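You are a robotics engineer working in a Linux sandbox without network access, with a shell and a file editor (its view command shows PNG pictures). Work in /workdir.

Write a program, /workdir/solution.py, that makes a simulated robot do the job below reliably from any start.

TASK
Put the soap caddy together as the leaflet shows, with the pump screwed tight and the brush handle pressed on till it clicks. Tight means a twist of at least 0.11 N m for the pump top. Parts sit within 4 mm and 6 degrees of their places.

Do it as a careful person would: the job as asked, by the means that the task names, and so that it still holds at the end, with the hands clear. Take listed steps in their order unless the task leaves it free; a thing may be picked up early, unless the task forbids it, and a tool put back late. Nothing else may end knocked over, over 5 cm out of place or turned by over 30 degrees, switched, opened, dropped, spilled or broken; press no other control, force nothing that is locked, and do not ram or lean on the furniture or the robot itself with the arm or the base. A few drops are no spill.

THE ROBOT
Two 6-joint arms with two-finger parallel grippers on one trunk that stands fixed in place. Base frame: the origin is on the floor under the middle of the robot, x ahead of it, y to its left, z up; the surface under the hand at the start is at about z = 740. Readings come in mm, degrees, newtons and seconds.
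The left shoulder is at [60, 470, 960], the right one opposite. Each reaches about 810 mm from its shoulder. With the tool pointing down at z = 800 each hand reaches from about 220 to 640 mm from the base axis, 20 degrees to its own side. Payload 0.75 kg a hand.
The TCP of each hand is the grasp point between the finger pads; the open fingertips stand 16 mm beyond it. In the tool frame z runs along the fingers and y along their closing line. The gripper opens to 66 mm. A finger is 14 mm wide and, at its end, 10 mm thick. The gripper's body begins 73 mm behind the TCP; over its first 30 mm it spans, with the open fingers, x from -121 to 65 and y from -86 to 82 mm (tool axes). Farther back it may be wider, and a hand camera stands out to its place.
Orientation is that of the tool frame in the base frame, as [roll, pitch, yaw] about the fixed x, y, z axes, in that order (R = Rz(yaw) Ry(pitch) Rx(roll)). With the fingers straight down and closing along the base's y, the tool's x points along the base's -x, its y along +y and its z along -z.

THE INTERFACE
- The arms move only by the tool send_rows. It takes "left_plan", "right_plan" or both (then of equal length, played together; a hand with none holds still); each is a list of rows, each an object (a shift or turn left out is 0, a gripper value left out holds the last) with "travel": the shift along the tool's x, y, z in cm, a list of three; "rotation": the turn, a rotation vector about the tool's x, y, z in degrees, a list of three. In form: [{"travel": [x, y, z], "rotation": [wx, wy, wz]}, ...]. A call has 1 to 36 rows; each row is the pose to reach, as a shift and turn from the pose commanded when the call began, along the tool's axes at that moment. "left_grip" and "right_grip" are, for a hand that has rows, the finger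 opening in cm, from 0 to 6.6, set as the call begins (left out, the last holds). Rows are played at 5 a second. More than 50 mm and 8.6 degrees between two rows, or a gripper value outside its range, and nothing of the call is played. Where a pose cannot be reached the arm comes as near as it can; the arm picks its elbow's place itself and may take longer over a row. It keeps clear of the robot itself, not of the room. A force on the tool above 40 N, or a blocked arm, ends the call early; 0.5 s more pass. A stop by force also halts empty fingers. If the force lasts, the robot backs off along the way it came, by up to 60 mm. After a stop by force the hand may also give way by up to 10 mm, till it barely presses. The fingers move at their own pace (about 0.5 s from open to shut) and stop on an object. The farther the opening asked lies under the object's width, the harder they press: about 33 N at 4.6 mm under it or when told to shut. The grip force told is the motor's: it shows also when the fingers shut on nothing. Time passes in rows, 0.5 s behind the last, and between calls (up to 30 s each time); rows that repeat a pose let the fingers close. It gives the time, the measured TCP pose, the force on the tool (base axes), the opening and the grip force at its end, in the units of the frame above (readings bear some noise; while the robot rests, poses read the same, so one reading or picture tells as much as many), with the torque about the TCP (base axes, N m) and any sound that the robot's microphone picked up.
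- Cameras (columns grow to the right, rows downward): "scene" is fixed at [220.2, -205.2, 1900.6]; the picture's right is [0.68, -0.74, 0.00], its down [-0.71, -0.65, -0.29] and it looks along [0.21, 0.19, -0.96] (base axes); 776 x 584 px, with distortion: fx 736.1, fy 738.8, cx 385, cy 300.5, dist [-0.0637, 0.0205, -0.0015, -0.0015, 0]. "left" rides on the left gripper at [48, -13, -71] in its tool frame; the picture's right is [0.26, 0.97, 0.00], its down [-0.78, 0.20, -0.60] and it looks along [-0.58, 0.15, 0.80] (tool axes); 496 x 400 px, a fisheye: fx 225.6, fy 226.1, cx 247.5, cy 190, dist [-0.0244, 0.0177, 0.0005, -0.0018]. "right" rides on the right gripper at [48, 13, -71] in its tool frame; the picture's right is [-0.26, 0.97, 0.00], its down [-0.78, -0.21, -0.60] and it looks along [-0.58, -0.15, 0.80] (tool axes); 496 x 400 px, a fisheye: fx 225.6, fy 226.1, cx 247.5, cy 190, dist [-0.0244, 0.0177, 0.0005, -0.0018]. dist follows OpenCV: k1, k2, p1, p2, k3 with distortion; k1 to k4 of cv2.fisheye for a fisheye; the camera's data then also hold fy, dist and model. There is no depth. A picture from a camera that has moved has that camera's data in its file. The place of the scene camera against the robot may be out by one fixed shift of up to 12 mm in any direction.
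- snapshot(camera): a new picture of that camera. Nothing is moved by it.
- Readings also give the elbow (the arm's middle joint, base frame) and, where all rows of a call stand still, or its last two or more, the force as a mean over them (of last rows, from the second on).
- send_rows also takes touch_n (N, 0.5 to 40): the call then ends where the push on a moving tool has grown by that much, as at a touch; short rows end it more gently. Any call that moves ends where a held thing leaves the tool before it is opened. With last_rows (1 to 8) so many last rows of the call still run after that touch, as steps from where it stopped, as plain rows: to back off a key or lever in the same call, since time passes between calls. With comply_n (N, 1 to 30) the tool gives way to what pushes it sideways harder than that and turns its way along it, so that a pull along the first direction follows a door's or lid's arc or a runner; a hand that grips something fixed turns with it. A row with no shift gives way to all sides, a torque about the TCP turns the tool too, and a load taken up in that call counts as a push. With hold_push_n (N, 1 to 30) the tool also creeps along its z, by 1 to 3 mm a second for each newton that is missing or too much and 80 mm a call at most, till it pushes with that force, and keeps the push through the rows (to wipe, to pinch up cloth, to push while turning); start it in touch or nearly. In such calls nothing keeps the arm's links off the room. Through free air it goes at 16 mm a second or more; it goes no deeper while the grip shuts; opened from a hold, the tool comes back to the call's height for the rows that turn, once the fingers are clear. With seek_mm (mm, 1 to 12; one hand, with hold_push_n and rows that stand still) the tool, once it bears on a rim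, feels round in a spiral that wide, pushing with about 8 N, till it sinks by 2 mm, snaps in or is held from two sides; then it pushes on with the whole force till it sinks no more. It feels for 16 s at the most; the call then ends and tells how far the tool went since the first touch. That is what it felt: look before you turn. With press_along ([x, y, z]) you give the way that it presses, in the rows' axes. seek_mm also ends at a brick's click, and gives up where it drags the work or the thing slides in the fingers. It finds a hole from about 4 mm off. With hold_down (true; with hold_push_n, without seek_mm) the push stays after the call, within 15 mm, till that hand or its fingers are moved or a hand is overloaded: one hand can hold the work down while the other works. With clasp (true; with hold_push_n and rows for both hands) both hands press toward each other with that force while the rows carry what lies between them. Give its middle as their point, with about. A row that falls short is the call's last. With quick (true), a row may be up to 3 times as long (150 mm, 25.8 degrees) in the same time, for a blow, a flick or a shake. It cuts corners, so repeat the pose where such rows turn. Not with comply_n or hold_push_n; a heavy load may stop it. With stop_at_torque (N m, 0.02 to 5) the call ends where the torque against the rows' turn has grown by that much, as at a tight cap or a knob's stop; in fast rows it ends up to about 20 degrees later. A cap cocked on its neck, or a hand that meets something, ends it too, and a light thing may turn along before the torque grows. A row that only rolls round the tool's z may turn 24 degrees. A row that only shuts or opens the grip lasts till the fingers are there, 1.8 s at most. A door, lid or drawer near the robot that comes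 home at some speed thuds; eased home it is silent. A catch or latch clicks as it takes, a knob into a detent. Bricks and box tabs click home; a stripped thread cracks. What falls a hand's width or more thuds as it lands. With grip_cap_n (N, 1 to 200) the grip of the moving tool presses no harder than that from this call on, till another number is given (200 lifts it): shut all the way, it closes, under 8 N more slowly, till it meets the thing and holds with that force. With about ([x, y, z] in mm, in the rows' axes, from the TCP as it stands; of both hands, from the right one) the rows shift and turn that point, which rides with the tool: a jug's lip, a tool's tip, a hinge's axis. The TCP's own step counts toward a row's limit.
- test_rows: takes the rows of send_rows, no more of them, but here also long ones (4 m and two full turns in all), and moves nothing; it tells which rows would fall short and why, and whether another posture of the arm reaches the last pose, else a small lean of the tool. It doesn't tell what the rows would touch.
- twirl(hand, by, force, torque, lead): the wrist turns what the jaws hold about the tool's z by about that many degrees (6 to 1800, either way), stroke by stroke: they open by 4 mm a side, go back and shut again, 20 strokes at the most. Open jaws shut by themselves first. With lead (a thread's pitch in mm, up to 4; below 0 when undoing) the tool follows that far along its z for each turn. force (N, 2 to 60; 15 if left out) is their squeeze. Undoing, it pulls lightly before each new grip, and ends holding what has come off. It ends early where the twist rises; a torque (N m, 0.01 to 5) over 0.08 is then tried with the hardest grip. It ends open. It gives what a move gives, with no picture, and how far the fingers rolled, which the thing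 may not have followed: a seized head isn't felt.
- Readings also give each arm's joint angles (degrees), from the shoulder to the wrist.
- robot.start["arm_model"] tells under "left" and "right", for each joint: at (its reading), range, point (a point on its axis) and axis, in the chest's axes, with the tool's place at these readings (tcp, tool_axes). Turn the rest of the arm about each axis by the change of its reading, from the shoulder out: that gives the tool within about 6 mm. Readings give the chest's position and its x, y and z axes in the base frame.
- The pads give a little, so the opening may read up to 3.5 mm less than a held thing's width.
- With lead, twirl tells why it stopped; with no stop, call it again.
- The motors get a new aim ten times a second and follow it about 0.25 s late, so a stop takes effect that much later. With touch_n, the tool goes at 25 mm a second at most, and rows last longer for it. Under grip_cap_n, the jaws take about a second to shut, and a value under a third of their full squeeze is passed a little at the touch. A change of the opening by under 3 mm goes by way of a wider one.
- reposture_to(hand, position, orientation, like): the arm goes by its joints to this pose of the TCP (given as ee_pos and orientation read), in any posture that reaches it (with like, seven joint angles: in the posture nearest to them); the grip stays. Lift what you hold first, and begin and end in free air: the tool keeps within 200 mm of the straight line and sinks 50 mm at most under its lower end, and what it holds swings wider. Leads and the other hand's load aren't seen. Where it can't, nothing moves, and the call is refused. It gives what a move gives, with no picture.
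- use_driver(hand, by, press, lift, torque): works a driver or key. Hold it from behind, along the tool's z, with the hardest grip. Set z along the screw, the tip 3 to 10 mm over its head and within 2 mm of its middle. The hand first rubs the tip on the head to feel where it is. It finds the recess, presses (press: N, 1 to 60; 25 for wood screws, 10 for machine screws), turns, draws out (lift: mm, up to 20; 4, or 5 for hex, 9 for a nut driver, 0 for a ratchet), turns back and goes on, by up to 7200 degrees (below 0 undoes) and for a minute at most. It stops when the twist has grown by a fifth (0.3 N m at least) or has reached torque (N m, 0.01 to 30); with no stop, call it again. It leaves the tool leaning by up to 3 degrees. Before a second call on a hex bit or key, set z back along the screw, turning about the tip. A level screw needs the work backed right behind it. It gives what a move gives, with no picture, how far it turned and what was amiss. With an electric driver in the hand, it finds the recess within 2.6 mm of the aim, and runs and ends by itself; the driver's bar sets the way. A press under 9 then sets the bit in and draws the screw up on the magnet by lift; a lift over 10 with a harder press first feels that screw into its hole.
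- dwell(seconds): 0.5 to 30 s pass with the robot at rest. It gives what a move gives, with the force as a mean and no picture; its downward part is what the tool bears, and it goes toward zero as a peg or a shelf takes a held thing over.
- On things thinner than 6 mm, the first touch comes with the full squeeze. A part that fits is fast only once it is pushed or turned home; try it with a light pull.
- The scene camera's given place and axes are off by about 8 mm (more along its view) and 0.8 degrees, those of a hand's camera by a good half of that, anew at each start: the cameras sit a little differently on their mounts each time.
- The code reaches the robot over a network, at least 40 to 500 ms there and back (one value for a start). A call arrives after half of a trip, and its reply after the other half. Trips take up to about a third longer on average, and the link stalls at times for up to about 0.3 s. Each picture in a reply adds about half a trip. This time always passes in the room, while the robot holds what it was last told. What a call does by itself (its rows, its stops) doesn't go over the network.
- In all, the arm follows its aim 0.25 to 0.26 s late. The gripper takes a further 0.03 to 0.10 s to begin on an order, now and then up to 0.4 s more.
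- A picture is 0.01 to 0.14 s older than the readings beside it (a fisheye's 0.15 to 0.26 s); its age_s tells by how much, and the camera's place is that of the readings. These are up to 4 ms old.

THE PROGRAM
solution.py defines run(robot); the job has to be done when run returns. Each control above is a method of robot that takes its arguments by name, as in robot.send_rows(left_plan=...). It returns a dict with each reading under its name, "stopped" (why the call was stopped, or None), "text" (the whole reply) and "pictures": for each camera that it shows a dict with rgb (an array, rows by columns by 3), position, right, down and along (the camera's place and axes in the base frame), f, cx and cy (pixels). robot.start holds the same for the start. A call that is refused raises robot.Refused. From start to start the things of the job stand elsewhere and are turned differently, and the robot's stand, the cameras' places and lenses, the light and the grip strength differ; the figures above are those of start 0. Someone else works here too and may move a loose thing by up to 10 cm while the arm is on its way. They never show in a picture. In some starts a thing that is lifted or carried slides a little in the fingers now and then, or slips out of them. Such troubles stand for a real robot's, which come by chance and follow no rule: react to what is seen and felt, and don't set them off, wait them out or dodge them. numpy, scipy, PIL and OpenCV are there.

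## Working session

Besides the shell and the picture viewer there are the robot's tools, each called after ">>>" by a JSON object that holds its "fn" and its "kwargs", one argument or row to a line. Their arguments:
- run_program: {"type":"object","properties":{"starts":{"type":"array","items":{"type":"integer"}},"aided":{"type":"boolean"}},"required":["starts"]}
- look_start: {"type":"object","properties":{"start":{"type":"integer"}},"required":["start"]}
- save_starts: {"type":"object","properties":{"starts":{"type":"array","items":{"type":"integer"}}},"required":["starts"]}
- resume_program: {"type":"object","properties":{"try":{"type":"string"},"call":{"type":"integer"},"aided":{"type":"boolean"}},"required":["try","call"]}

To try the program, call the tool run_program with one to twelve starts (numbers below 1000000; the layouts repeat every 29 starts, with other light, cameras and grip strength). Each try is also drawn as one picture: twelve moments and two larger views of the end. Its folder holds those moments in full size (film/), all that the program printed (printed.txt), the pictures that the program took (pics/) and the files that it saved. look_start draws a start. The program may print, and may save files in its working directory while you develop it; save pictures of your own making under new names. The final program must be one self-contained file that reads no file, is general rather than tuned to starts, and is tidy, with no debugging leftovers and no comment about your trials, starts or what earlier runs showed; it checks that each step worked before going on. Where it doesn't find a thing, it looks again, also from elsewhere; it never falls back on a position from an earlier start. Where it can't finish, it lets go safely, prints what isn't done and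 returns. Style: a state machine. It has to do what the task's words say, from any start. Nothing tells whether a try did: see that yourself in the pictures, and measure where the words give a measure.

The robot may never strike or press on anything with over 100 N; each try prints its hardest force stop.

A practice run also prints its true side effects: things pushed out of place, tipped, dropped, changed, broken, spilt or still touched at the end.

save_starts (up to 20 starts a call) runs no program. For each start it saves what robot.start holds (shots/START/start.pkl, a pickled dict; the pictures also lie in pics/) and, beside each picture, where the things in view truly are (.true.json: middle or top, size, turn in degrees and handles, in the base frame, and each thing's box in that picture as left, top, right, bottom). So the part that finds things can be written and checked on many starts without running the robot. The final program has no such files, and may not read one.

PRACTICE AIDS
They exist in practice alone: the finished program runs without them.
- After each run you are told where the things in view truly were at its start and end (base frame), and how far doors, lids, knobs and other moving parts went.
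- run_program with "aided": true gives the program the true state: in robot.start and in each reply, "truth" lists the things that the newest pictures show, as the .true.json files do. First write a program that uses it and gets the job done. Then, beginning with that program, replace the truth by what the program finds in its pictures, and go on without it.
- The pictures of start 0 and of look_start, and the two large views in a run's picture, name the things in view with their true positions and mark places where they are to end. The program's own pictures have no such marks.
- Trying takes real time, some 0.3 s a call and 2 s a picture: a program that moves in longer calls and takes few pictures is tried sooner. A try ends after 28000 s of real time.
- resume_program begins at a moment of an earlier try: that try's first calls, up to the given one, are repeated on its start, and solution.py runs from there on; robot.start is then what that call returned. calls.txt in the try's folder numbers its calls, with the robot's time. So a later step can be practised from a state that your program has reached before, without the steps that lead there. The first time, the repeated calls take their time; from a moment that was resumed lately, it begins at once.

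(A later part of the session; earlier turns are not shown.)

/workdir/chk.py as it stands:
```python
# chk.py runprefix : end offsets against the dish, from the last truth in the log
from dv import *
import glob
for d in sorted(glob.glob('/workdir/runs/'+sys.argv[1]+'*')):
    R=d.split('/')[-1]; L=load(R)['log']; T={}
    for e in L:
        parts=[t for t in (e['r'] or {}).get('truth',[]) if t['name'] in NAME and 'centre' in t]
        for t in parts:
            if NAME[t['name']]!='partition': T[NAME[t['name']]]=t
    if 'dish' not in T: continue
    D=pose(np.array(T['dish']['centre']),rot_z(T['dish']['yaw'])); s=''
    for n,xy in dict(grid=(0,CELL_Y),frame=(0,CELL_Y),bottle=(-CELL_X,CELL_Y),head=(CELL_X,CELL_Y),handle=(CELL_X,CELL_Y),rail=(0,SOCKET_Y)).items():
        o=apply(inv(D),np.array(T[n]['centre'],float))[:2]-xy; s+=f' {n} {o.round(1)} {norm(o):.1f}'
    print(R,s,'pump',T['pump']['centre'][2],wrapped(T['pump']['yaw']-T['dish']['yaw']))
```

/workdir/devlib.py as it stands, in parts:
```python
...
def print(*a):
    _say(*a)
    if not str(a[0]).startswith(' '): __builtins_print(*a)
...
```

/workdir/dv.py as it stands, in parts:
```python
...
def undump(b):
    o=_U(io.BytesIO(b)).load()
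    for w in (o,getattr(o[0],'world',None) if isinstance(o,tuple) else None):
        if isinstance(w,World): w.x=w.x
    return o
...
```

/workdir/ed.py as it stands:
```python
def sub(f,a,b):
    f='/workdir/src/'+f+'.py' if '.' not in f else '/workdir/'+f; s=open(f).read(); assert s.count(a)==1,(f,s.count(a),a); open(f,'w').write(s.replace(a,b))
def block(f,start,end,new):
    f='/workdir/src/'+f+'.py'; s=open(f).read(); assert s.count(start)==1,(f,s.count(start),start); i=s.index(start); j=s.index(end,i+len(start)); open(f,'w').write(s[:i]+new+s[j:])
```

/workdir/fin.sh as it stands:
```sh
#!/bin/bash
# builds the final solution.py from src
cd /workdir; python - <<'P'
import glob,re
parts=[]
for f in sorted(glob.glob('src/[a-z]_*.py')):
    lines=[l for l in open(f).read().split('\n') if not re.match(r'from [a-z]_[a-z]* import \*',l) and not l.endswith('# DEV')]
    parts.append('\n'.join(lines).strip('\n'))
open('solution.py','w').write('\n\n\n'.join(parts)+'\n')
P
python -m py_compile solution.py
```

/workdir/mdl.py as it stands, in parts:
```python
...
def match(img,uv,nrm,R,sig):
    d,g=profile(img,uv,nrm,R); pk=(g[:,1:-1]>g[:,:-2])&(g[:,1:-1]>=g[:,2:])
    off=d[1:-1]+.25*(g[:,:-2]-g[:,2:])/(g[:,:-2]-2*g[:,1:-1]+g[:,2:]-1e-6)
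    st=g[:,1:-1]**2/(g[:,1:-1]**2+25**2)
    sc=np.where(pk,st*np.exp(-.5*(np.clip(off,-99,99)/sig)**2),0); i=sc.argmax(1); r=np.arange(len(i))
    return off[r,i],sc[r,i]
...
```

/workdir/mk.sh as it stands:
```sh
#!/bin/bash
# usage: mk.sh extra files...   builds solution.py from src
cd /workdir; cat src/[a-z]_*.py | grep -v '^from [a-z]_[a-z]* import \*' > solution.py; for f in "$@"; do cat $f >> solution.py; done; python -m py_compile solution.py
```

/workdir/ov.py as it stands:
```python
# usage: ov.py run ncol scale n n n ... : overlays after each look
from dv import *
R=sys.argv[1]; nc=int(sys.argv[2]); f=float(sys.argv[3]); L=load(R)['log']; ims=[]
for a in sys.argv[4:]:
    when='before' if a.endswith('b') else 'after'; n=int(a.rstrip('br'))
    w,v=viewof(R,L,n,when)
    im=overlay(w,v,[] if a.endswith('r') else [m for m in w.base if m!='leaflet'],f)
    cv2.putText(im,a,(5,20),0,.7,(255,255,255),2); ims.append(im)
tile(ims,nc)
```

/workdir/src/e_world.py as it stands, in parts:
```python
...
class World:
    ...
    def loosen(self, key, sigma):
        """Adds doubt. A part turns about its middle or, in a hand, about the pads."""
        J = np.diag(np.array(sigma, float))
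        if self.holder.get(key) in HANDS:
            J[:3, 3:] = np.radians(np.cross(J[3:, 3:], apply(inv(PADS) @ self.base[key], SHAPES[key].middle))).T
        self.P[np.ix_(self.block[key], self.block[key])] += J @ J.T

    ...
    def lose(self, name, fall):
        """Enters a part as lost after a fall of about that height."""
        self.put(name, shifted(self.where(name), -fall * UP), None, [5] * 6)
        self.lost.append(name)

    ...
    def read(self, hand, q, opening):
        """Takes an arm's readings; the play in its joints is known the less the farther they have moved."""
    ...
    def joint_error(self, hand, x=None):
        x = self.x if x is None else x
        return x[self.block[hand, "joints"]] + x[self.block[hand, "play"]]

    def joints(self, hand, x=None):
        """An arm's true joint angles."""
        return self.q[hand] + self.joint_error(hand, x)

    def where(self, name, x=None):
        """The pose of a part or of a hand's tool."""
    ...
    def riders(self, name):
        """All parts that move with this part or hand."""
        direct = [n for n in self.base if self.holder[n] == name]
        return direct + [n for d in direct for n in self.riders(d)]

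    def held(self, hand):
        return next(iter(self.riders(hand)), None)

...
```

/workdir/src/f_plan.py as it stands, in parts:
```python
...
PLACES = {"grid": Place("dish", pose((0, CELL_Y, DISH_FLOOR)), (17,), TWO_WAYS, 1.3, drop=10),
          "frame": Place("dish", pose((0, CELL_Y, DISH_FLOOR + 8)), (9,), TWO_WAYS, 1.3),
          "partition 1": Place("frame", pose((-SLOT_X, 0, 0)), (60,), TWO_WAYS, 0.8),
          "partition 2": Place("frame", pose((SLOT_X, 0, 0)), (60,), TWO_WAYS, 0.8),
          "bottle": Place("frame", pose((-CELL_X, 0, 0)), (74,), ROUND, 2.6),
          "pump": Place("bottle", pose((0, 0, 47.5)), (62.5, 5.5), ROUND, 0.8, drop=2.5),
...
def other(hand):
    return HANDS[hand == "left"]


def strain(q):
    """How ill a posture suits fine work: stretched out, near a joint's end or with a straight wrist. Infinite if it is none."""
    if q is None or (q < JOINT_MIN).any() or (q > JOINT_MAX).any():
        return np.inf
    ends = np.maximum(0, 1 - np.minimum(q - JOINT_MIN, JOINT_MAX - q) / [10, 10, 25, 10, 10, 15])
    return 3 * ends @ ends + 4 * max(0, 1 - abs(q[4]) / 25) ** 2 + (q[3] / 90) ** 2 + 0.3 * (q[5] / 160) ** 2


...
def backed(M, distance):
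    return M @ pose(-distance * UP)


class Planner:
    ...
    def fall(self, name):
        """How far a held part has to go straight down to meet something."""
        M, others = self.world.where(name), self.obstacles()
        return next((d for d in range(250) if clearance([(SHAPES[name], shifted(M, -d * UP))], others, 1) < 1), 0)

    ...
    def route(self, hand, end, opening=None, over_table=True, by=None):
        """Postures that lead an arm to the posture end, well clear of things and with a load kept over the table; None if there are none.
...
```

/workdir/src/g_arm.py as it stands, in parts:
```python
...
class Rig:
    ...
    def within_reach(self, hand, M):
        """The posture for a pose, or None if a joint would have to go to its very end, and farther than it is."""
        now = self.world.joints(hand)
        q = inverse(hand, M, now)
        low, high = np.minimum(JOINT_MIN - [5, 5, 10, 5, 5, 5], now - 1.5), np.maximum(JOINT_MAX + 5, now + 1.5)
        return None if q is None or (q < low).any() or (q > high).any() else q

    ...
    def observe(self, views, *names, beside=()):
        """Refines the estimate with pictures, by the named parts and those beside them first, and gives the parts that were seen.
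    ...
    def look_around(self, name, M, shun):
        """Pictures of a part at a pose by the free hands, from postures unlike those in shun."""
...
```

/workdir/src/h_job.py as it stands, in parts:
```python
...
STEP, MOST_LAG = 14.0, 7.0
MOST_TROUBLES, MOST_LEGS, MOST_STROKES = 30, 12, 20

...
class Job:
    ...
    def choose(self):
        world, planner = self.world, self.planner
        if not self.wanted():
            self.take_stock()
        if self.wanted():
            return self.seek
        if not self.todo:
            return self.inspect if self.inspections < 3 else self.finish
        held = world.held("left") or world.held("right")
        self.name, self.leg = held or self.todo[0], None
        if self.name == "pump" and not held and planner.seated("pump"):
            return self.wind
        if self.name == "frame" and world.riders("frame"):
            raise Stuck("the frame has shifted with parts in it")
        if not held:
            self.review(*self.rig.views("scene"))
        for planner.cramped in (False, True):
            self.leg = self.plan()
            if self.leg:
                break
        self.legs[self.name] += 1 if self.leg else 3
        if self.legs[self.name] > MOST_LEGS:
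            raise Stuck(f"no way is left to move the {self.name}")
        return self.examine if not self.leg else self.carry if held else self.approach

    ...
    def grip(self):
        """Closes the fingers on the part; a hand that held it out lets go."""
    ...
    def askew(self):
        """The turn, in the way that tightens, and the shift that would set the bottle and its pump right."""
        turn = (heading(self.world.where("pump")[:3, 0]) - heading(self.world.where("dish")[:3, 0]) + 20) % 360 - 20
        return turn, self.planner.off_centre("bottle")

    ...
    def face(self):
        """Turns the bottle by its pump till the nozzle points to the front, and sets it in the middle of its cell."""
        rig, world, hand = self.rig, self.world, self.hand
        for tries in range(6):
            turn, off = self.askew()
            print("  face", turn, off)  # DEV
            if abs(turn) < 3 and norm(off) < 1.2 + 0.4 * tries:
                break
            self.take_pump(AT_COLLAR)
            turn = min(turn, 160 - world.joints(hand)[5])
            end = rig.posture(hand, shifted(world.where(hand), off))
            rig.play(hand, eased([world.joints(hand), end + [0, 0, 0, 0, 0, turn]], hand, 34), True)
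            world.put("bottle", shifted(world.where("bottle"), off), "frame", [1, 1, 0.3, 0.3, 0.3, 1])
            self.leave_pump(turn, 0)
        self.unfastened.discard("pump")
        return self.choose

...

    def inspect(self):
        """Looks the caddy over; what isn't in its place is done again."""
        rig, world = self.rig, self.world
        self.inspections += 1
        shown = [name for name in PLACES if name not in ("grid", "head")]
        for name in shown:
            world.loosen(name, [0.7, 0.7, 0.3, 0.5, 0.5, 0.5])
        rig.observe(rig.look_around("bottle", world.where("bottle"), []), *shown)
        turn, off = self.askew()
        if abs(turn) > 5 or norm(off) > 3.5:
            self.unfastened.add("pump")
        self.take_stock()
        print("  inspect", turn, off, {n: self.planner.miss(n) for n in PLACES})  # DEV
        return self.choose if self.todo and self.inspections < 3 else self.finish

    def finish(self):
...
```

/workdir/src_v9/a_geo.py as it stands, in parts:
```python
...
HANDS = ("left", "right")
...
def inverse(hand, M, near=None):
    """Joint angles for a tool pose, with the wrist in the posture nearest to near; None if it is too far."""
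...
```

View /workdir/v/a.png

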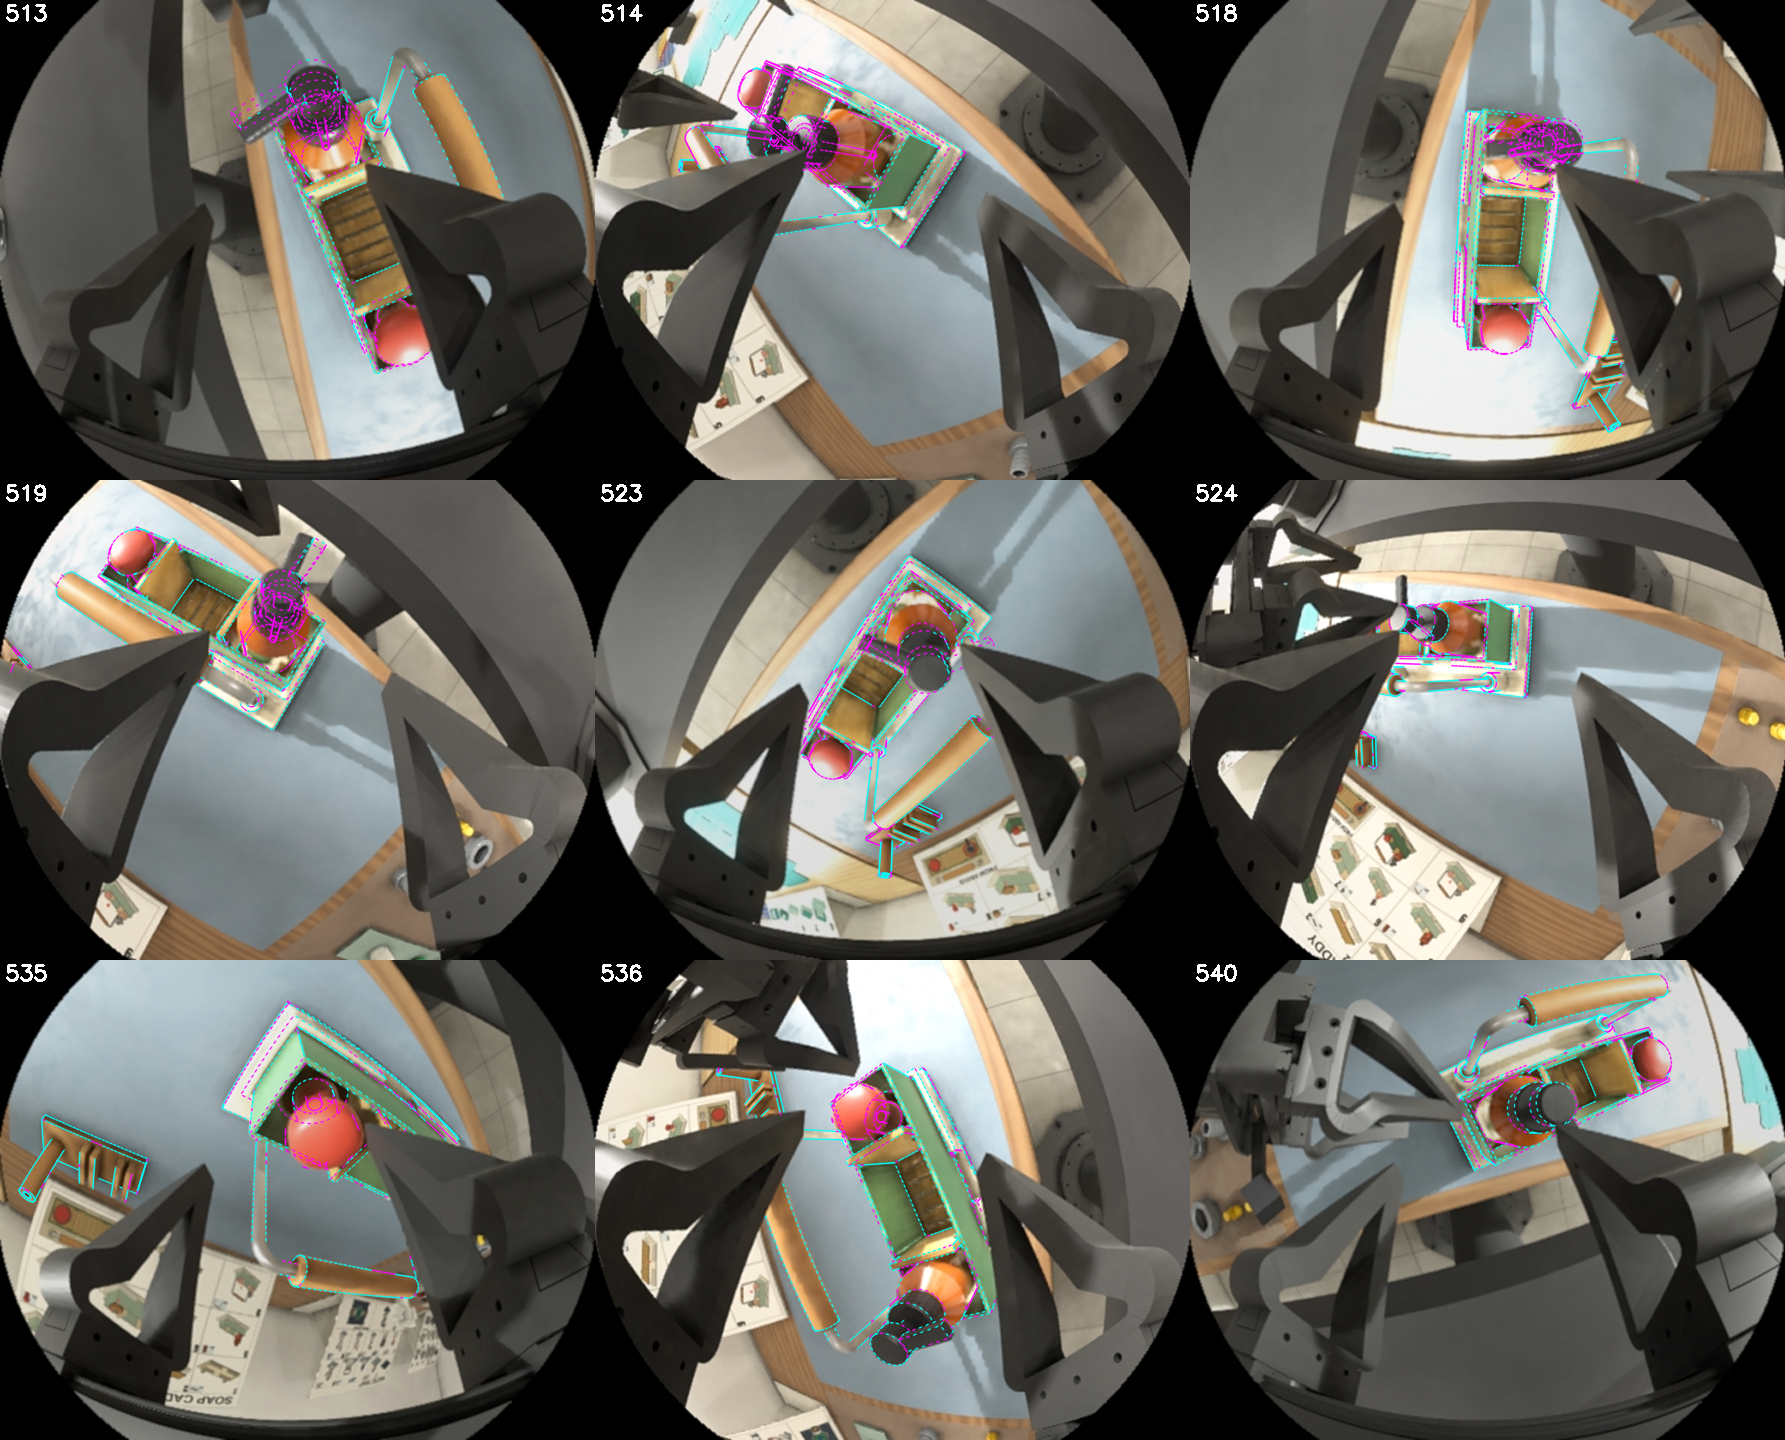

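```bash
cd /workdir; export OMP_NUM_THREADS=1 OPENBLAS_NUM_THREADS=1; python - <<'E'
import glob,re
for f in sorted(glob.glob('runs/04[468]_*/trace.txt')):
    t=open(f).read().split('\n'); i=next((k for k,l in enumerate(t) if re.match(r'\d+ inspect',l)),None)
    if i is None: continue
    best={}
    for l in t[i+1:i+3]:
        for n,v in re.findall(r'(\w+) (\d\.\d\d)/',l): best[n]=max(best.get(n,0),float(v))
    print(f[5:18],{n:best.get(n) for n in('frame','p1','p2','bottle','pump','handle','rail') if best.get(n,0)<.72}, sum(bool(re.match(r'\d+ inspect',l)) for l in t))
E
python - <<'E'
from ed import *
block('h_job','''    def inspect(self):''','''        turn, off = self.askew()
        if abs(turn) > 5''','''    def inspect(self):
        """Looks the caddy over, and closely at the parts that don't show well; what isn't in its place is done again."""
        rig, world, shun = self.rig, self.world, []
        self.inspections += 1
        shown = [name for name in PLACES if name not in ("grid", "head")]
        for name in shown:
            world.loosen(name, [0.7, 0.7, 0.3, 0.5, 0.5, 0.5])
        seen = rig.observe(rig.look_around("bottle", world.where("bottle"), shun), "pump", beside=shown)
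        for name in shown:
            if seen.isdisjoint([name, *world.riders(name)]):
                seen |= rig.observe(rig.look_around(name, world.where(name), shun), name)
''')
sub('h_job','''        return self.choose if self.todo and self.inspections < 3 else self.finish
''','''        return self.choose if self.todo else self.finish
''')
sub('h_job','''self.inspect if self.inspections < 3 else self.finish''','''self.inspect if self.inspections < MOST_INSPECTIONS else self.finish''')
sub('h_job','''MOST_TROUBLES, MOST_LEGS, MOST_STROKES = 30, 12, 20''','''MOST_TROUBLES, MOST_LEGS, MOST_STROKES, MOST_INSPECTIONS = 30, 12, 20, 4''')
E
echo '{"resume":"/workdir/runs/048_start1019/ck/502_recover.pkl","state":"inspect","lost":[]}' > dev.json; ./mk.sh devlib.py
```

```text
044_start189/ {'frame': None, 'p1': None, 'p2': None, 'bottle': None, 'pump': None, 'handle': None, 'rail': None} 27
044_start194/ {} 1
044_start201/ {} 1
044_start202/ {'handle': 0.64} 1
044_start203/ {} 1
044_start204/ {} 1
044_start205/ {} 1
044_start206/ {'handle': 0.71} 1
044_start207/ {} 1
044_start208/ {} 1
046_start195/ {} 1
046_start196/ {} 1
046_start203/ {} 1
046_start206/ {} 1
046_start208/ {} 1
046_start209/ {} 1
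046_start210/ {} 1
046_start211/ {} 1
046_start212/ {'handle': None} 1
046_start213/ {} 1
048_start1010 {} 1
048_start1011 {} 1
048_start1012 {} 1
048_start1013 {} 1
048_start1014 {} 1
048_start1016 {} 1
048_start1017 {} 1
048_start1019 {'bottle': 0.67} 3
048_start1026 {} 1
048_start1027 {} 1
```

>>> {"fn": "resume_program", "kwargs": {
  "try": "048_start1019",
  "call": 503,
  "aided": true
}}

```text
start 1019: the program ran to its end; ended at 1377 s after 13 calls; force stops 0; side effects: none; picture: runs/050_start1019/film.png
truly, at the start (base frame, mm): drip dish middle [334.0, -98.0, 758.0], turned -79.0 degrees; bamboo grid middle [494.0, -96.0, 744.0], turned -82.0 degrees; caddy frame middle [481.0, 165.0, 770.0], turned 96.0 degrees; bamboo partition middle [551.0, -241.0, 785.0], turned -81.0 degrees; bamboo partition middle [558.0, -286.0, 785.0], turned -81.0 degrees; soap bottle middle [284.0, -366.0, 795.0], turned 101.0 degrees; brush head middle [411.0, -289.0, 761.0], turned 153.0 degrees; cloth rail middle [328.0, 126.0, 747.0], turned -93.0 degrees; pump top middle [524.0, 2.0, 764.0], turned -26.0 degrees; brush handle middle [444.0, -391.0, 767.0], turned -44.0 degrees; parts stand middle [559.0, -291.0, 781.0], turned -81.0 degrees; check valve middle [300.0, 267.0, 754.0], turned -90.0 degrees; hose nozzle middle [405.0, 290.0, 762.0], turned -90.0 degrees; check valve middle [300.0, 315.0, 754.0], turned -90.0 degrees; hose nozzle middle [405.0, 360.0, 762.0], turned -90.0 degrees; teal mailer left inner wall middle [313.0, -556.0, 741.0], turned to 0.0 degrees (shut 90.0, open 0.0)
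truly, at the end (base frame, mm): drip dish middle [334.0, -98.0, 758.0], turned -79.0 degrees; bamboo grid middle [321.0, -101.0, 754.0], turned 101.0 degrees; caddy frame middle [321.0, -101.0, 788.0], turned 102.0 degrees; bamboo partition middle [329.0, -142.0, 795.0], turned -79.0 degrees; bamboo partition middle [312.0, -62.0, 795.0], turned -78.0 degrees; soap bottle middle [307.0, -34.0, 813.0], turned -5.0 degrees; brush head middle [333.0, -169.0, 779.0], turned -134.0 degrees; cloth rail middle [371.0, -91.0, 822.0], turned 101.0 degrees; pump top middle [297.0, -38.0, 847.0], turned -69.0 degrees; brush handle middle [333.0, -169.0, 818.0], turned 44.0 degrees; compression nut middle [310.0, 385.0, 751.0], turned -90.0 degrees; teal mailer left inner wall middle [313.0, -556.0, 741.0], turned to 0.0 degrees (shut 90.0, open 0.0); teal mailer left wall top middle [313.0, -590.0, 741.0], turned to 0.0 degrees (shut 90.0, open 0.0); hose nozzle middle [405.0, 360.0, 762.0], turned -90.0 degrees; trap bottom middle [310.0, 635.0, 768.0], turned -78.0 degrees; check valve middle [300.0, 315.0, 754.0], turned -90.0 degrees
truly, parts that move: teal mailer left inner wall turns from 90 (shut) to 0 (open) degrees: 0 at the start, 0 to 0 on the way, 0 at the end; teal mailer left wall top turns from 90 (shut) to 0 (open) degrees: 0 at the start, 0 to 0 on the way, 0 at the end
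The soap caddy is together.
calls 515 real 97 {'send_rows': 64, 'snapshot': 7} 04:42:00 MB 225 cpu 29
```

```bash
cd /workdir; export OMP_NUM_THREADS=1 OPENBLAS_NUM_THREADS=1; grep -v -E '^    arrive' runs/050_start1019/trace.txt | cut -c1-260; ns=$(grep -E '^   look' runs/050_start1019/trace.txt | awk '{print $2}' | sort -u | tr '\n' ' '); python ov.py 050_start1019 2 1.7 $ns; grep -n -E "face|nozzle" runs/048_start1019/trace.txt | cut -c1-120
```

```text
502 inspect rail t=1309 real=0
   look 506 right 1.6s frame 0.73/1 rail 0.97/0 pump 0.75/3 p2 0.75/1 handle 0.64/1 bottle 0.74/2 p1 1.00/0 dish 0.99/0
   look 507 left 1.1s frame 0.70/1 pump 0.85/2 rail 0.97/0 bottle 0.44/1 p1 0.26/1 handle - p2 - dish 0.86/1 stand 0.91/0
   look 507 left 1.2s frame 0.76/0 pump 0.83/5 rail 0.97/0 bottle 0.44/1 p1 0.26/1 handle - p2 - dish 0.86/1 stand 0.91/0
   look 506 right 1.4s frame 0.74/1 rail 0.97/0 pump 0.74/2 p2 0.77/0 bottle 0.74/1 handle 0.68/2 p1 1.00/0 dish 0.98/0
   adopt pump [0.79] [0. 0. 0. 0. 0. 0.]
   adopt pump [0.87, 0.77, 0.85, 0.86, 0.74] [0. 0. 0. 0. 0. 0.]
   nozzle -12 0.67 0.64
   look 511 right 1.2s p1 0.90/1 frame 0.84/2 dish 0.91/2 pump 0.65/4 rail 0.96/3 p2 0.90/1 handle 0.58/0
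   look 512 left 1.1s p1 0.90/0 frame 0.82/2 dish 0.93/0 pump 0.63/1 stand 0.91/0 rail 0.98/1 p2 0.90/0
  inspect 1.372461542279538 [-0.   1.4 -0. ] {'grid': array([-0.9,  0.7, -0.2,  0. , -0. , -0.2]), 'frame': array([ 0.4,  0.2, -0.9,  0.3,  0.3,  0.3]), 'partition 1': array([ 0.6, -0.2,  0.5,  0.3,  0.4,  0.4]), 'partition 2': array([ 1.1, -0.2,  0.1,  0.5, -
512 finish rail t=1359 real=80
The soap caddy is together.
295:   nozzle 0 0.76 0.76
300:   nozzle 3 0.83 0.85
303:   nozzle 3 0.62 0.8
307:   nozzle 0 1.0 1.0
311:   nozzle 3 0.78 0.87
316:   nozzle 0 0.99 0.99
321:   nozzle 0 0.84 0.84
326:   nozzle 0 1.0 1.0
330:   nozzle 3 0.76 0.85
332:351 face pump t=921 real=2097
333:  face -7.304192707333257 [1.9 3.3 0. ]
337:   nozzle 0 0.92 0.92
338:  face -0.9071132262012043 [-0.5 -1.8  0. ]
340:   nozzle 0 0.95 0.95
341:  face 0.2851271464055145 [ 0.3 -0.5  0. ]
510:   nozzle 0 0.85 0.85
515:   nozzle 0 0.93 0.93
516:531 face pump t=1450 real=2894
517:  face -17.696640053702552 [ 2.5 -0.3 -0. ]
521:   nozzle 0 0.93 0.93
522:  face -1.0881400985276173 [ 0.4  0.1 -0. ]
529:   nozzle 0 0.71 0.71
```

View /workdir/v/a.png

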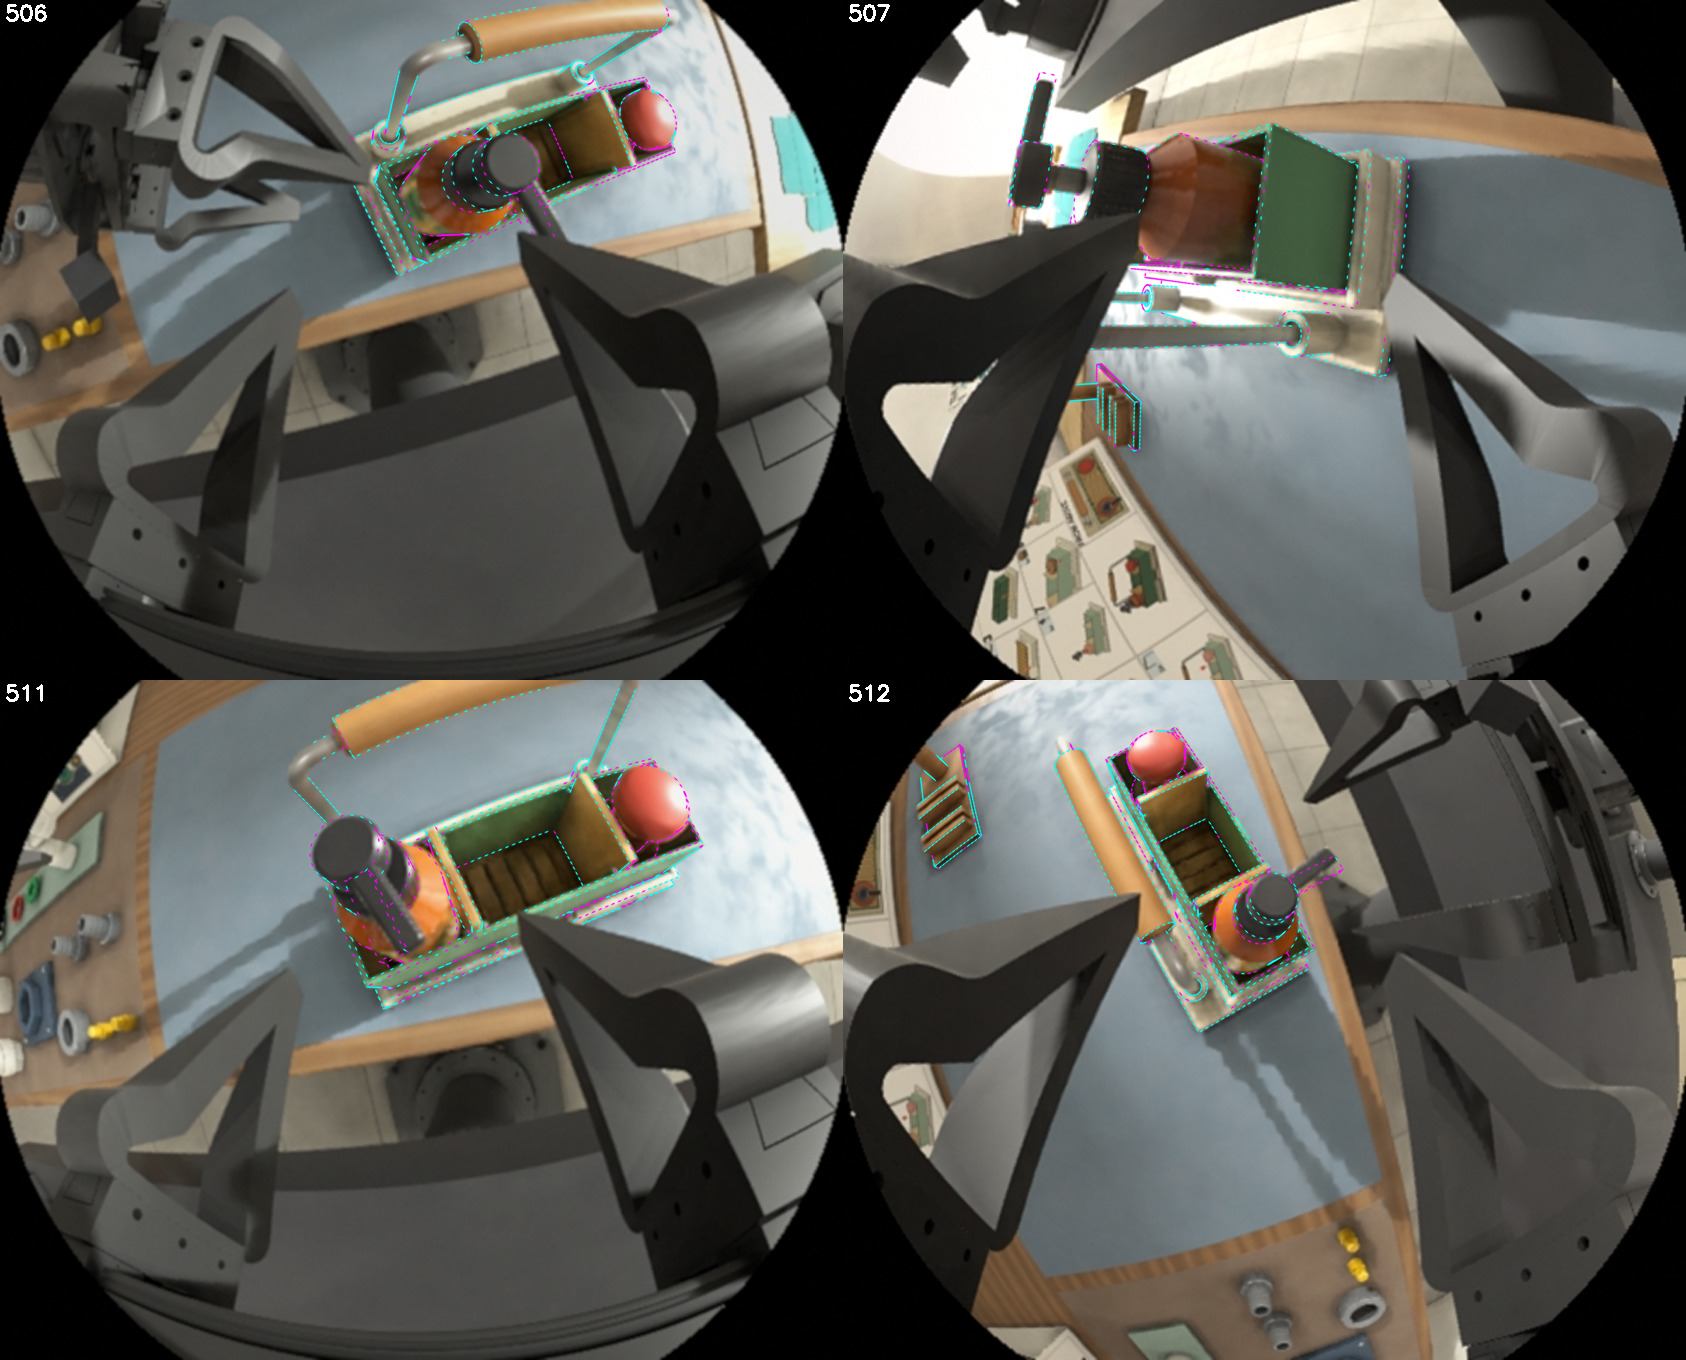

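```bash
cd /workdir; python - <<'E'
from ed import *
sub('h_job','''            world.loosen(name, [0.7, 0.7, 0.3, 0.5, 0.5, 0.5])
        seen = rig.observe(rig.look_around("bottle", world.where("bottle"), shun), "pump", beside=shown)
''','''            world.loosen(name, [0.7, 0.7, 0.3, 0.5, 0.5, 6 if name == "pump" else 0.5])
        seen = rig.observe(rig.look_around("pump", world.where("pump"), shun), "pump", beside=shown)
''')
E
./mk.sh devlib.py
```

```text
(no output)
```

>>> {"fn": "resume_program", "kwargs": {
  "try": "048_start1019",
  "call": 503,
  "aided": true
}}

```text
start 1019: the program ran to its end; ended at 1393 s after 21 calls; force stops 0; side effects: none; picture: runs/051_start1019/film.png
truly, at the start (base frame, mm): drip dish middle [334.0, -98.0, 758.0], turned -79.0 degrees; bamboo grid middle [494.0, -96.0, 744.0], turned -82.0 degrees; caddy frame middle [481.0, 165.0, 770.0], turned 96.0 degrees; bamboo partition middle [551.0, -241.0, 785.0], turned -81.0 degrees; bamboo partition middle [558.0, -286.0, 785.0], turned -81.0 degrees; soap bottle middle [284.0, -366.0, 795.0], turned 101.0 degrees; brush head middle [411.0, -289.0, 761.0], turned 153.0 degrees; cloth rail middle [328.0, 126.0, 747.0], turned -93.0 degrees; pump top middle [524.0, 2.0, 764.0], turned -26.0 degrees; brush handle middle [444.0, -391.0, 767.0], turned -44.0 degrees; parts stand middle [559.0, -291.0, 781.0], turned -81.0 degrees; check valve middle [300.0, 267.0, 754.0], turned -90.0 degrees; hose nozzle middle [405.0, 290.0, 762.0], turned -90.0 degrees; check valve middle [300.0, 315.0, 754.0], turned -90.0 degrees; hose nozzle middle [405.0, 360.0, 762.0], turned -90.0 degrees; teal mailer left inner wall middle [313.0, -556.0, 741.0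], turned to 0.0 degrees (shut 90.0, open 0.0)
truly, at the end (base frame, mm): drip dish middle [334.0, -98.0, 758.0], turned -79.0 degrees; bamboo grid middle [321.0, -101.0, 754.0], turned 101.0 degrees; caddy frame middle [321.0, -101.0, 788.0], turned 102.0 degrees; bamboo partition middle [329.0, -142.0, 795.0], turned -79.0 degrees; bamboo partition middle [312.0, -62.0, 795.0], turned -78.0 degrees; soap bottle middle [306.0, -32.0, 813.0], turned -14.0 degrees; brush head middle [333.0, -169.0, 779.0], turned -134.0 degrees; cloth rail middle [371.0, -91.0, 822.0], turned 101.0 degrees; pump top middle [295.0, -34.0, 847.0], turned -78.0 degrees; brush handle middle [333.0, -169.0, 818.0], turned 44.0 degrees; compression nut middle [310.0, 385.0, 751.0], turned -90.0 degrees; teal mailer left inner wall middle [313.0, -556.0, 741.0], turned to 0.0 degrees (shut 90.0, open 0.0); teal mailer left wall top middle [313.0, -590.0, 741.0], turned to 0.0 degrees (shut 90.0, open 0.0); hose nozzle middle [405.0, 360.0, 762.0], turned -90.0 degrees; check valve middle [300.0, 315.0, 754.0], turned -90.0 degrees; teal mailer left outer wall middle [313.0, -625.0, 741.0], turned to -0.0 degrees (shut 90.0, open 0.0)
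truly, parts that move: teal mailer left inner wall turns from 90 (shut) to 0 (open) degrees: 0 at the start, 0 to 0 on the way, 0 at the end; teal mailer left wall top turns from 90 (shut) to 0 (open) degrees: 0 at the start, 0 to 0 on the way, 0 at the end; teal mailer left outer wall turns from 90 (shut) to 0 (open) degrees: -0 at the start, -0 to -0 on the way, -0 at the end
The soap caddy is together.
calls 523 real 123 {'send_rows': 82, 'snapshot': 11} 04:46:48 MB 226 cpu 32
```

```bash
cd /workdir; export OMP_NUM_THREADS=1 OPENBLAS_NUM_THREADS=1; grep -v -E '^    arrive' runs/051_start1019/trace.txt | cut -c1-200; python chk.py 051
```

```text
502 inspect rail t=1309 real=0
   look 506 right 1.3s frame 0.90/0 pump 0.76/5 p2 0.93/0 rail 0.92/0 p1 0.88/6 bottle 0.75/3 handle 0.60/3 dish 0.96/0
   look 507 left 1.4s rail 0.91/0 frame 0.84/1 pump 0.77/1 bottle 0.69/1 p2 0.84/1 p1 0.85/1 handle 0.78/5 dish 0.95/1 stand 0.88/1
   look 507 left 1.4s rail 0.90/0 frame 0.83/1 pump 0.74/2 bottle 0.71/2 p2 0.88/0 p1 0.87/0 handle 0.78/4 dish 0.95/1 stand 0.89/0
   look 506 right 1.3s frame 0.91/1 pump 0.75/6 p2 0.92/3 rail 0.92/1 p1 0.92/3 bottle 0.71/5 handle 0.60/1 dish 0.96/0
   nozzle 6 0.57 0.81
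  inspect 9.331211140735476 [-0.1  2.8 -0. ] {'grid': array([-0.9,  0.7, -0.2,  0. , -0. , -0.2]), 'frame': array([ 0.6,  0. , -0.5,  0.1,  0.3,  0.3]), 'partition 1': array([-0.3, -0.2,  0.7,  0.6, -
507 choose rail t=1330 real=39
507 wind pump t=1330 real=39
   look 510 right 1.2s pump 0.88/1 frame 0.78/0 rail 0.94/0 dish 0.96/0 p2 0.86/1 handle 0.67/1 bottle 0.69/1
   nozzle 0 0.95 0.95
510 face pump t=1347 real=58
  face 9.156018526423722 [-0.2  2.7 -0. ]
   look 517 right 1.3s pump 0.89/1 frame 0.77/1 rail 0.95/0 p2 0.86/0 dish 0.95/0 handle 0.63/0 p1 0.89/12 bottle 0.87/2
   nozzle 0 0.93 0.93
  face -1.441841269847174 [ 0.4  0.1 -0. ]
517 choose pump t=1358 real=78
517 inspect pump t=1358 real=78
   look 520 right 1.3s frame 0.90/0 pump 0.88/1 rail 0.94/0 p2 0.88/0 p1 0.90/0 bottle 0.90/4 handle 0.55/1 dish 0.99/1
   look 521 left 1.4s rail 0.89/0 frame 0.83/1 pump 0.87/1 bottle 0.82/1 p2 0.83/2 p1 0.98/0 handle 0.78/2 dish 0.96/0 stand 0.88/1
   look 521 left 1.5s rail 0.89/0 frame 0.84/0 pump 0.91/1 bottle 0.82/2 p2 0.84/1 p1 0.99/0 handle 0.77/2 dish 0.96/0 stand 0.88/1
   look 520 right 1.3s frame 0.90/0 pump 0.87/8 rail 0.94/2 p2 0.88/1 p1 0.92/1 bottle 0.87/6 handle 0.55/1 dish 0.99/0
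   nozzle 0 0.88 0.88
  inspect 1.0972686801790843 [ 0.9  0.9 -0. ] {'grid': array([-0.9,  0.7, -0.2,  0. , -0. , -0.2]), 'frame': array([ 0.3,  0.3, -0.7,  0.2,  0.3,  0.2]), 'partition 1': array([-0.4, -0.1,  0.8,  0.4, 
521 finish pump t=1373 real=106
The soap caddy is together.
051_start1019  grid [0.5 0.6] 0.7 frame [0.5 0.6] 0.7 bottle [ 0.5 -1. ] 1.1 head [-1.1 -0.6] 1.3 handle [-1.1 -0.6] 1.3 rail [0.2 0.5] 0.5 pump 847.0 1.0
```

```bash
cd /workdir; export OMP_NUM_THREADS=1 OPENBLAS_NUM_THREADS=1; cat > t44.py <<'E'
from dv import *
import glob,sys,os
bad=n=0
for f in sorted(glob.glob(f'runs/{sys.argv[1]}_*/ck/*.pkl')):
    st=os.path.basename(f)[4:-4]
    if st not in('lift','carry','press','insert','grip'): continue
    j=undump(open(f,'rb').read())[0]; w=j.world; p=j.planner; h=j.hand; name=j.name
    if st=='grip':
        if w.holder[name] in HANDS or j.leg.grip.width==0: continue
        w.lost.append(name)
    else:
        if w.held(h)!=name: continue
        w.lose(name,p.fall(name))
    ends=[backed(w.where(h),k*40) for k in(1,.75,.5,.25)]; ends=[M for M in ends if j.rig.within_reach(h,M) is not None]
    q=w.joints(h) if not ends else inverse(h,min(ends,key=lambda M:strain(inverse(h,M))==np.inf),w.joints(h))
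    w.read(h,q-w.joint_error(h),max(j.leg.grip.opening,w.opening[h]))
    o=other(h); w.read(o,p.home[o]-w.joint_error(o),66)
    n+=1
    if p.route(h,p.home[h]) is None:
        gone=[name]+w.riders(name); B={k:w.base.pop(k) for k in gone}
        print(f,name,'blocked; without it:',p.route(h,p.home[h]) is not None); bad+=1
print(n,bad)
E
timeout 400 python t44.py 048 > t44a.txt 2>&1 & timeout 400 python t44.py 046 > t44b.txt 2>&1; wait; cat t44a.txt t44b.txt
```

```text
524 0
518 0
```

```bash
cd /workdir; echo '{}' > dev.json; rm -rf src_v10; cp -r src src_v10; ./fin.sh; cp solution.py final_v2.py; diff final_v1.py final_v2.py; grep -n -i -E "DEV|open\(|truth|pickle|import " solution.py; awk 'length>160' solution.py | wc -l; ls runs | grep -E "start10(4|5)"
```

```text
875,877c875,877
<     def lose(self, name):
<         """Enters a part as lost near where it was last."""
<         self.put(name, self.where(name), None, [5] * 6)
---
>     def lose(self, name, fall):
>         """Enters a part as lost after a fall of about that height."""
>         self.put(name, shifted(self.where(name), -fall * UP), None, [5] * 6)
1466c1466,1467
<         """Those parts, the furniture, the benches to both sides, and all room where an unseen leaflet might stand."""
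---
>         """Those parts, the furniture, the benches to both sides, and all room where a lost part or an unseen leaflet might stand."""
>         parts = [(SHAPES[n], self.world.where(n)) for n in self.world.base if n not in without and self.world.root(n) not in HANDS]
1470c1471
<         return self.loose(without) + FURNITURE + benches + ([] if "leaflet" in self.world.base else wall)
---
>         return parts + FURNITURE + benches + ([] if "leaflet" in self.world.base else wall)
1519a1521,1525
>     def fall(self, name):
>         """How far a held part has to go straight down to meet something."""
>         M, others = self.world.where(name), self.obstacles()
>         return next((d for d in range(250) if clearance([(SHAPES[name], shifted(M, -d * UP))], others, 1) < 1), 0)
> 
2100c2106
<         A named part that should show but doesn't fit is searched for; if that fails, it is lost.
---
>         A named part that should show but doesn't fit is searched for; if that fails and nothing on it is seen either, it is lost.
2107c2113
<                 if not world.regain(views, name):
---
>                 if not world.regain(views, name) and seen.isdisjoint(world.riders(name)):
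2155c2161
< MOST_TROUBLES, MOST_LEGS, MOST_STROKES = 30, 12, 20
---
> MOST_TROUBLES, MOST_LEGS, MOST_STROKES, MOST_INSPECTIONS = 30, 12, 20, 4
2398c2404
<             return self.inspect if self.inspections < 3 else self.finish
---
>             return self.inspect if self.inspections < MOST_INSPECTIONS else self.finish
2711,2712c2717
<             drop = next((d for d in range(250) if clearance([(SHAPES[name], shifted(world.where(name), -d * UP))], self.planner.obstacles(), 1) < 1), 0)
<             rig.line(hand, shifted(world.where(hand), -(drop + 1) * UP), 6, touching=True)
---
>             rig.line(hand, shifted(world.where(hand), -(self.planner.fall(name) + 1) * UP), 6, touching=True)
2714c2719
<             world.lose(name)
---
>             world.lose(name, self.planner.fall(name))
2727c2732
<                 world.lose(name)
---
>                 world.lose(name, self.planner.fall(name))
2750,2751c2755,2756
<         """Looks the caddy over; what isn't in its place is done again."""
<         rig, world = self.rig, self.world
---
>         """Looks the caddy over, and closely at the parts that don't show well; what isn't in its place is done again."""
>         rig, world, shun = self.rig, self.world, []
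2755,2756c2760,2764
<             world.loosen(name, [0.7, 0.7, 0.3, 0.5, 0.5, 0.5])
<         rig.observe(rig.look_around("bottle", world.where("bottle"), []), *shown)
---
>             world.loosen(name, [0.7, 0.7, 0.3, 0.5, 0.5, 6 if name == "pump" else 0.5])
>         seen = rig.observe(rig.look_around("pump", world.where("pump"), shun), "pump", beside=shown)
>         for name in shown:
>             if seen.isdisjoint([name, *world.riders(name)]):
>                 seen |= rig.observe(rig.look_around(name, world.where(name), shun), name)
2761c2769
<         return self.choose if self.todo and self.inspections < 3 else self.finish
---
>         return self.choose if self.todo else self.finish
2771c2779,2780
<         print(f"Not done: {', '.join(self.todo)}." if self.todo else "The soap caddy is together.")
---
>         undone = [name for name in PLACES if name in self.todo or name not in self.world.known()]
>         print(f"Not done: {', '.join(undone)}." if undone else "The soap caddy is together.")
7:import functools
8:import heapq
9:import itertools
10:from typing import NamedTuple
12:import cv2
13:import numpy as np
14:from scipy.ndimage import gaussian_filter
15:from scipy.spatial import ConvexHull
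16:from scipy.spatial.transform import Rotation
0
```

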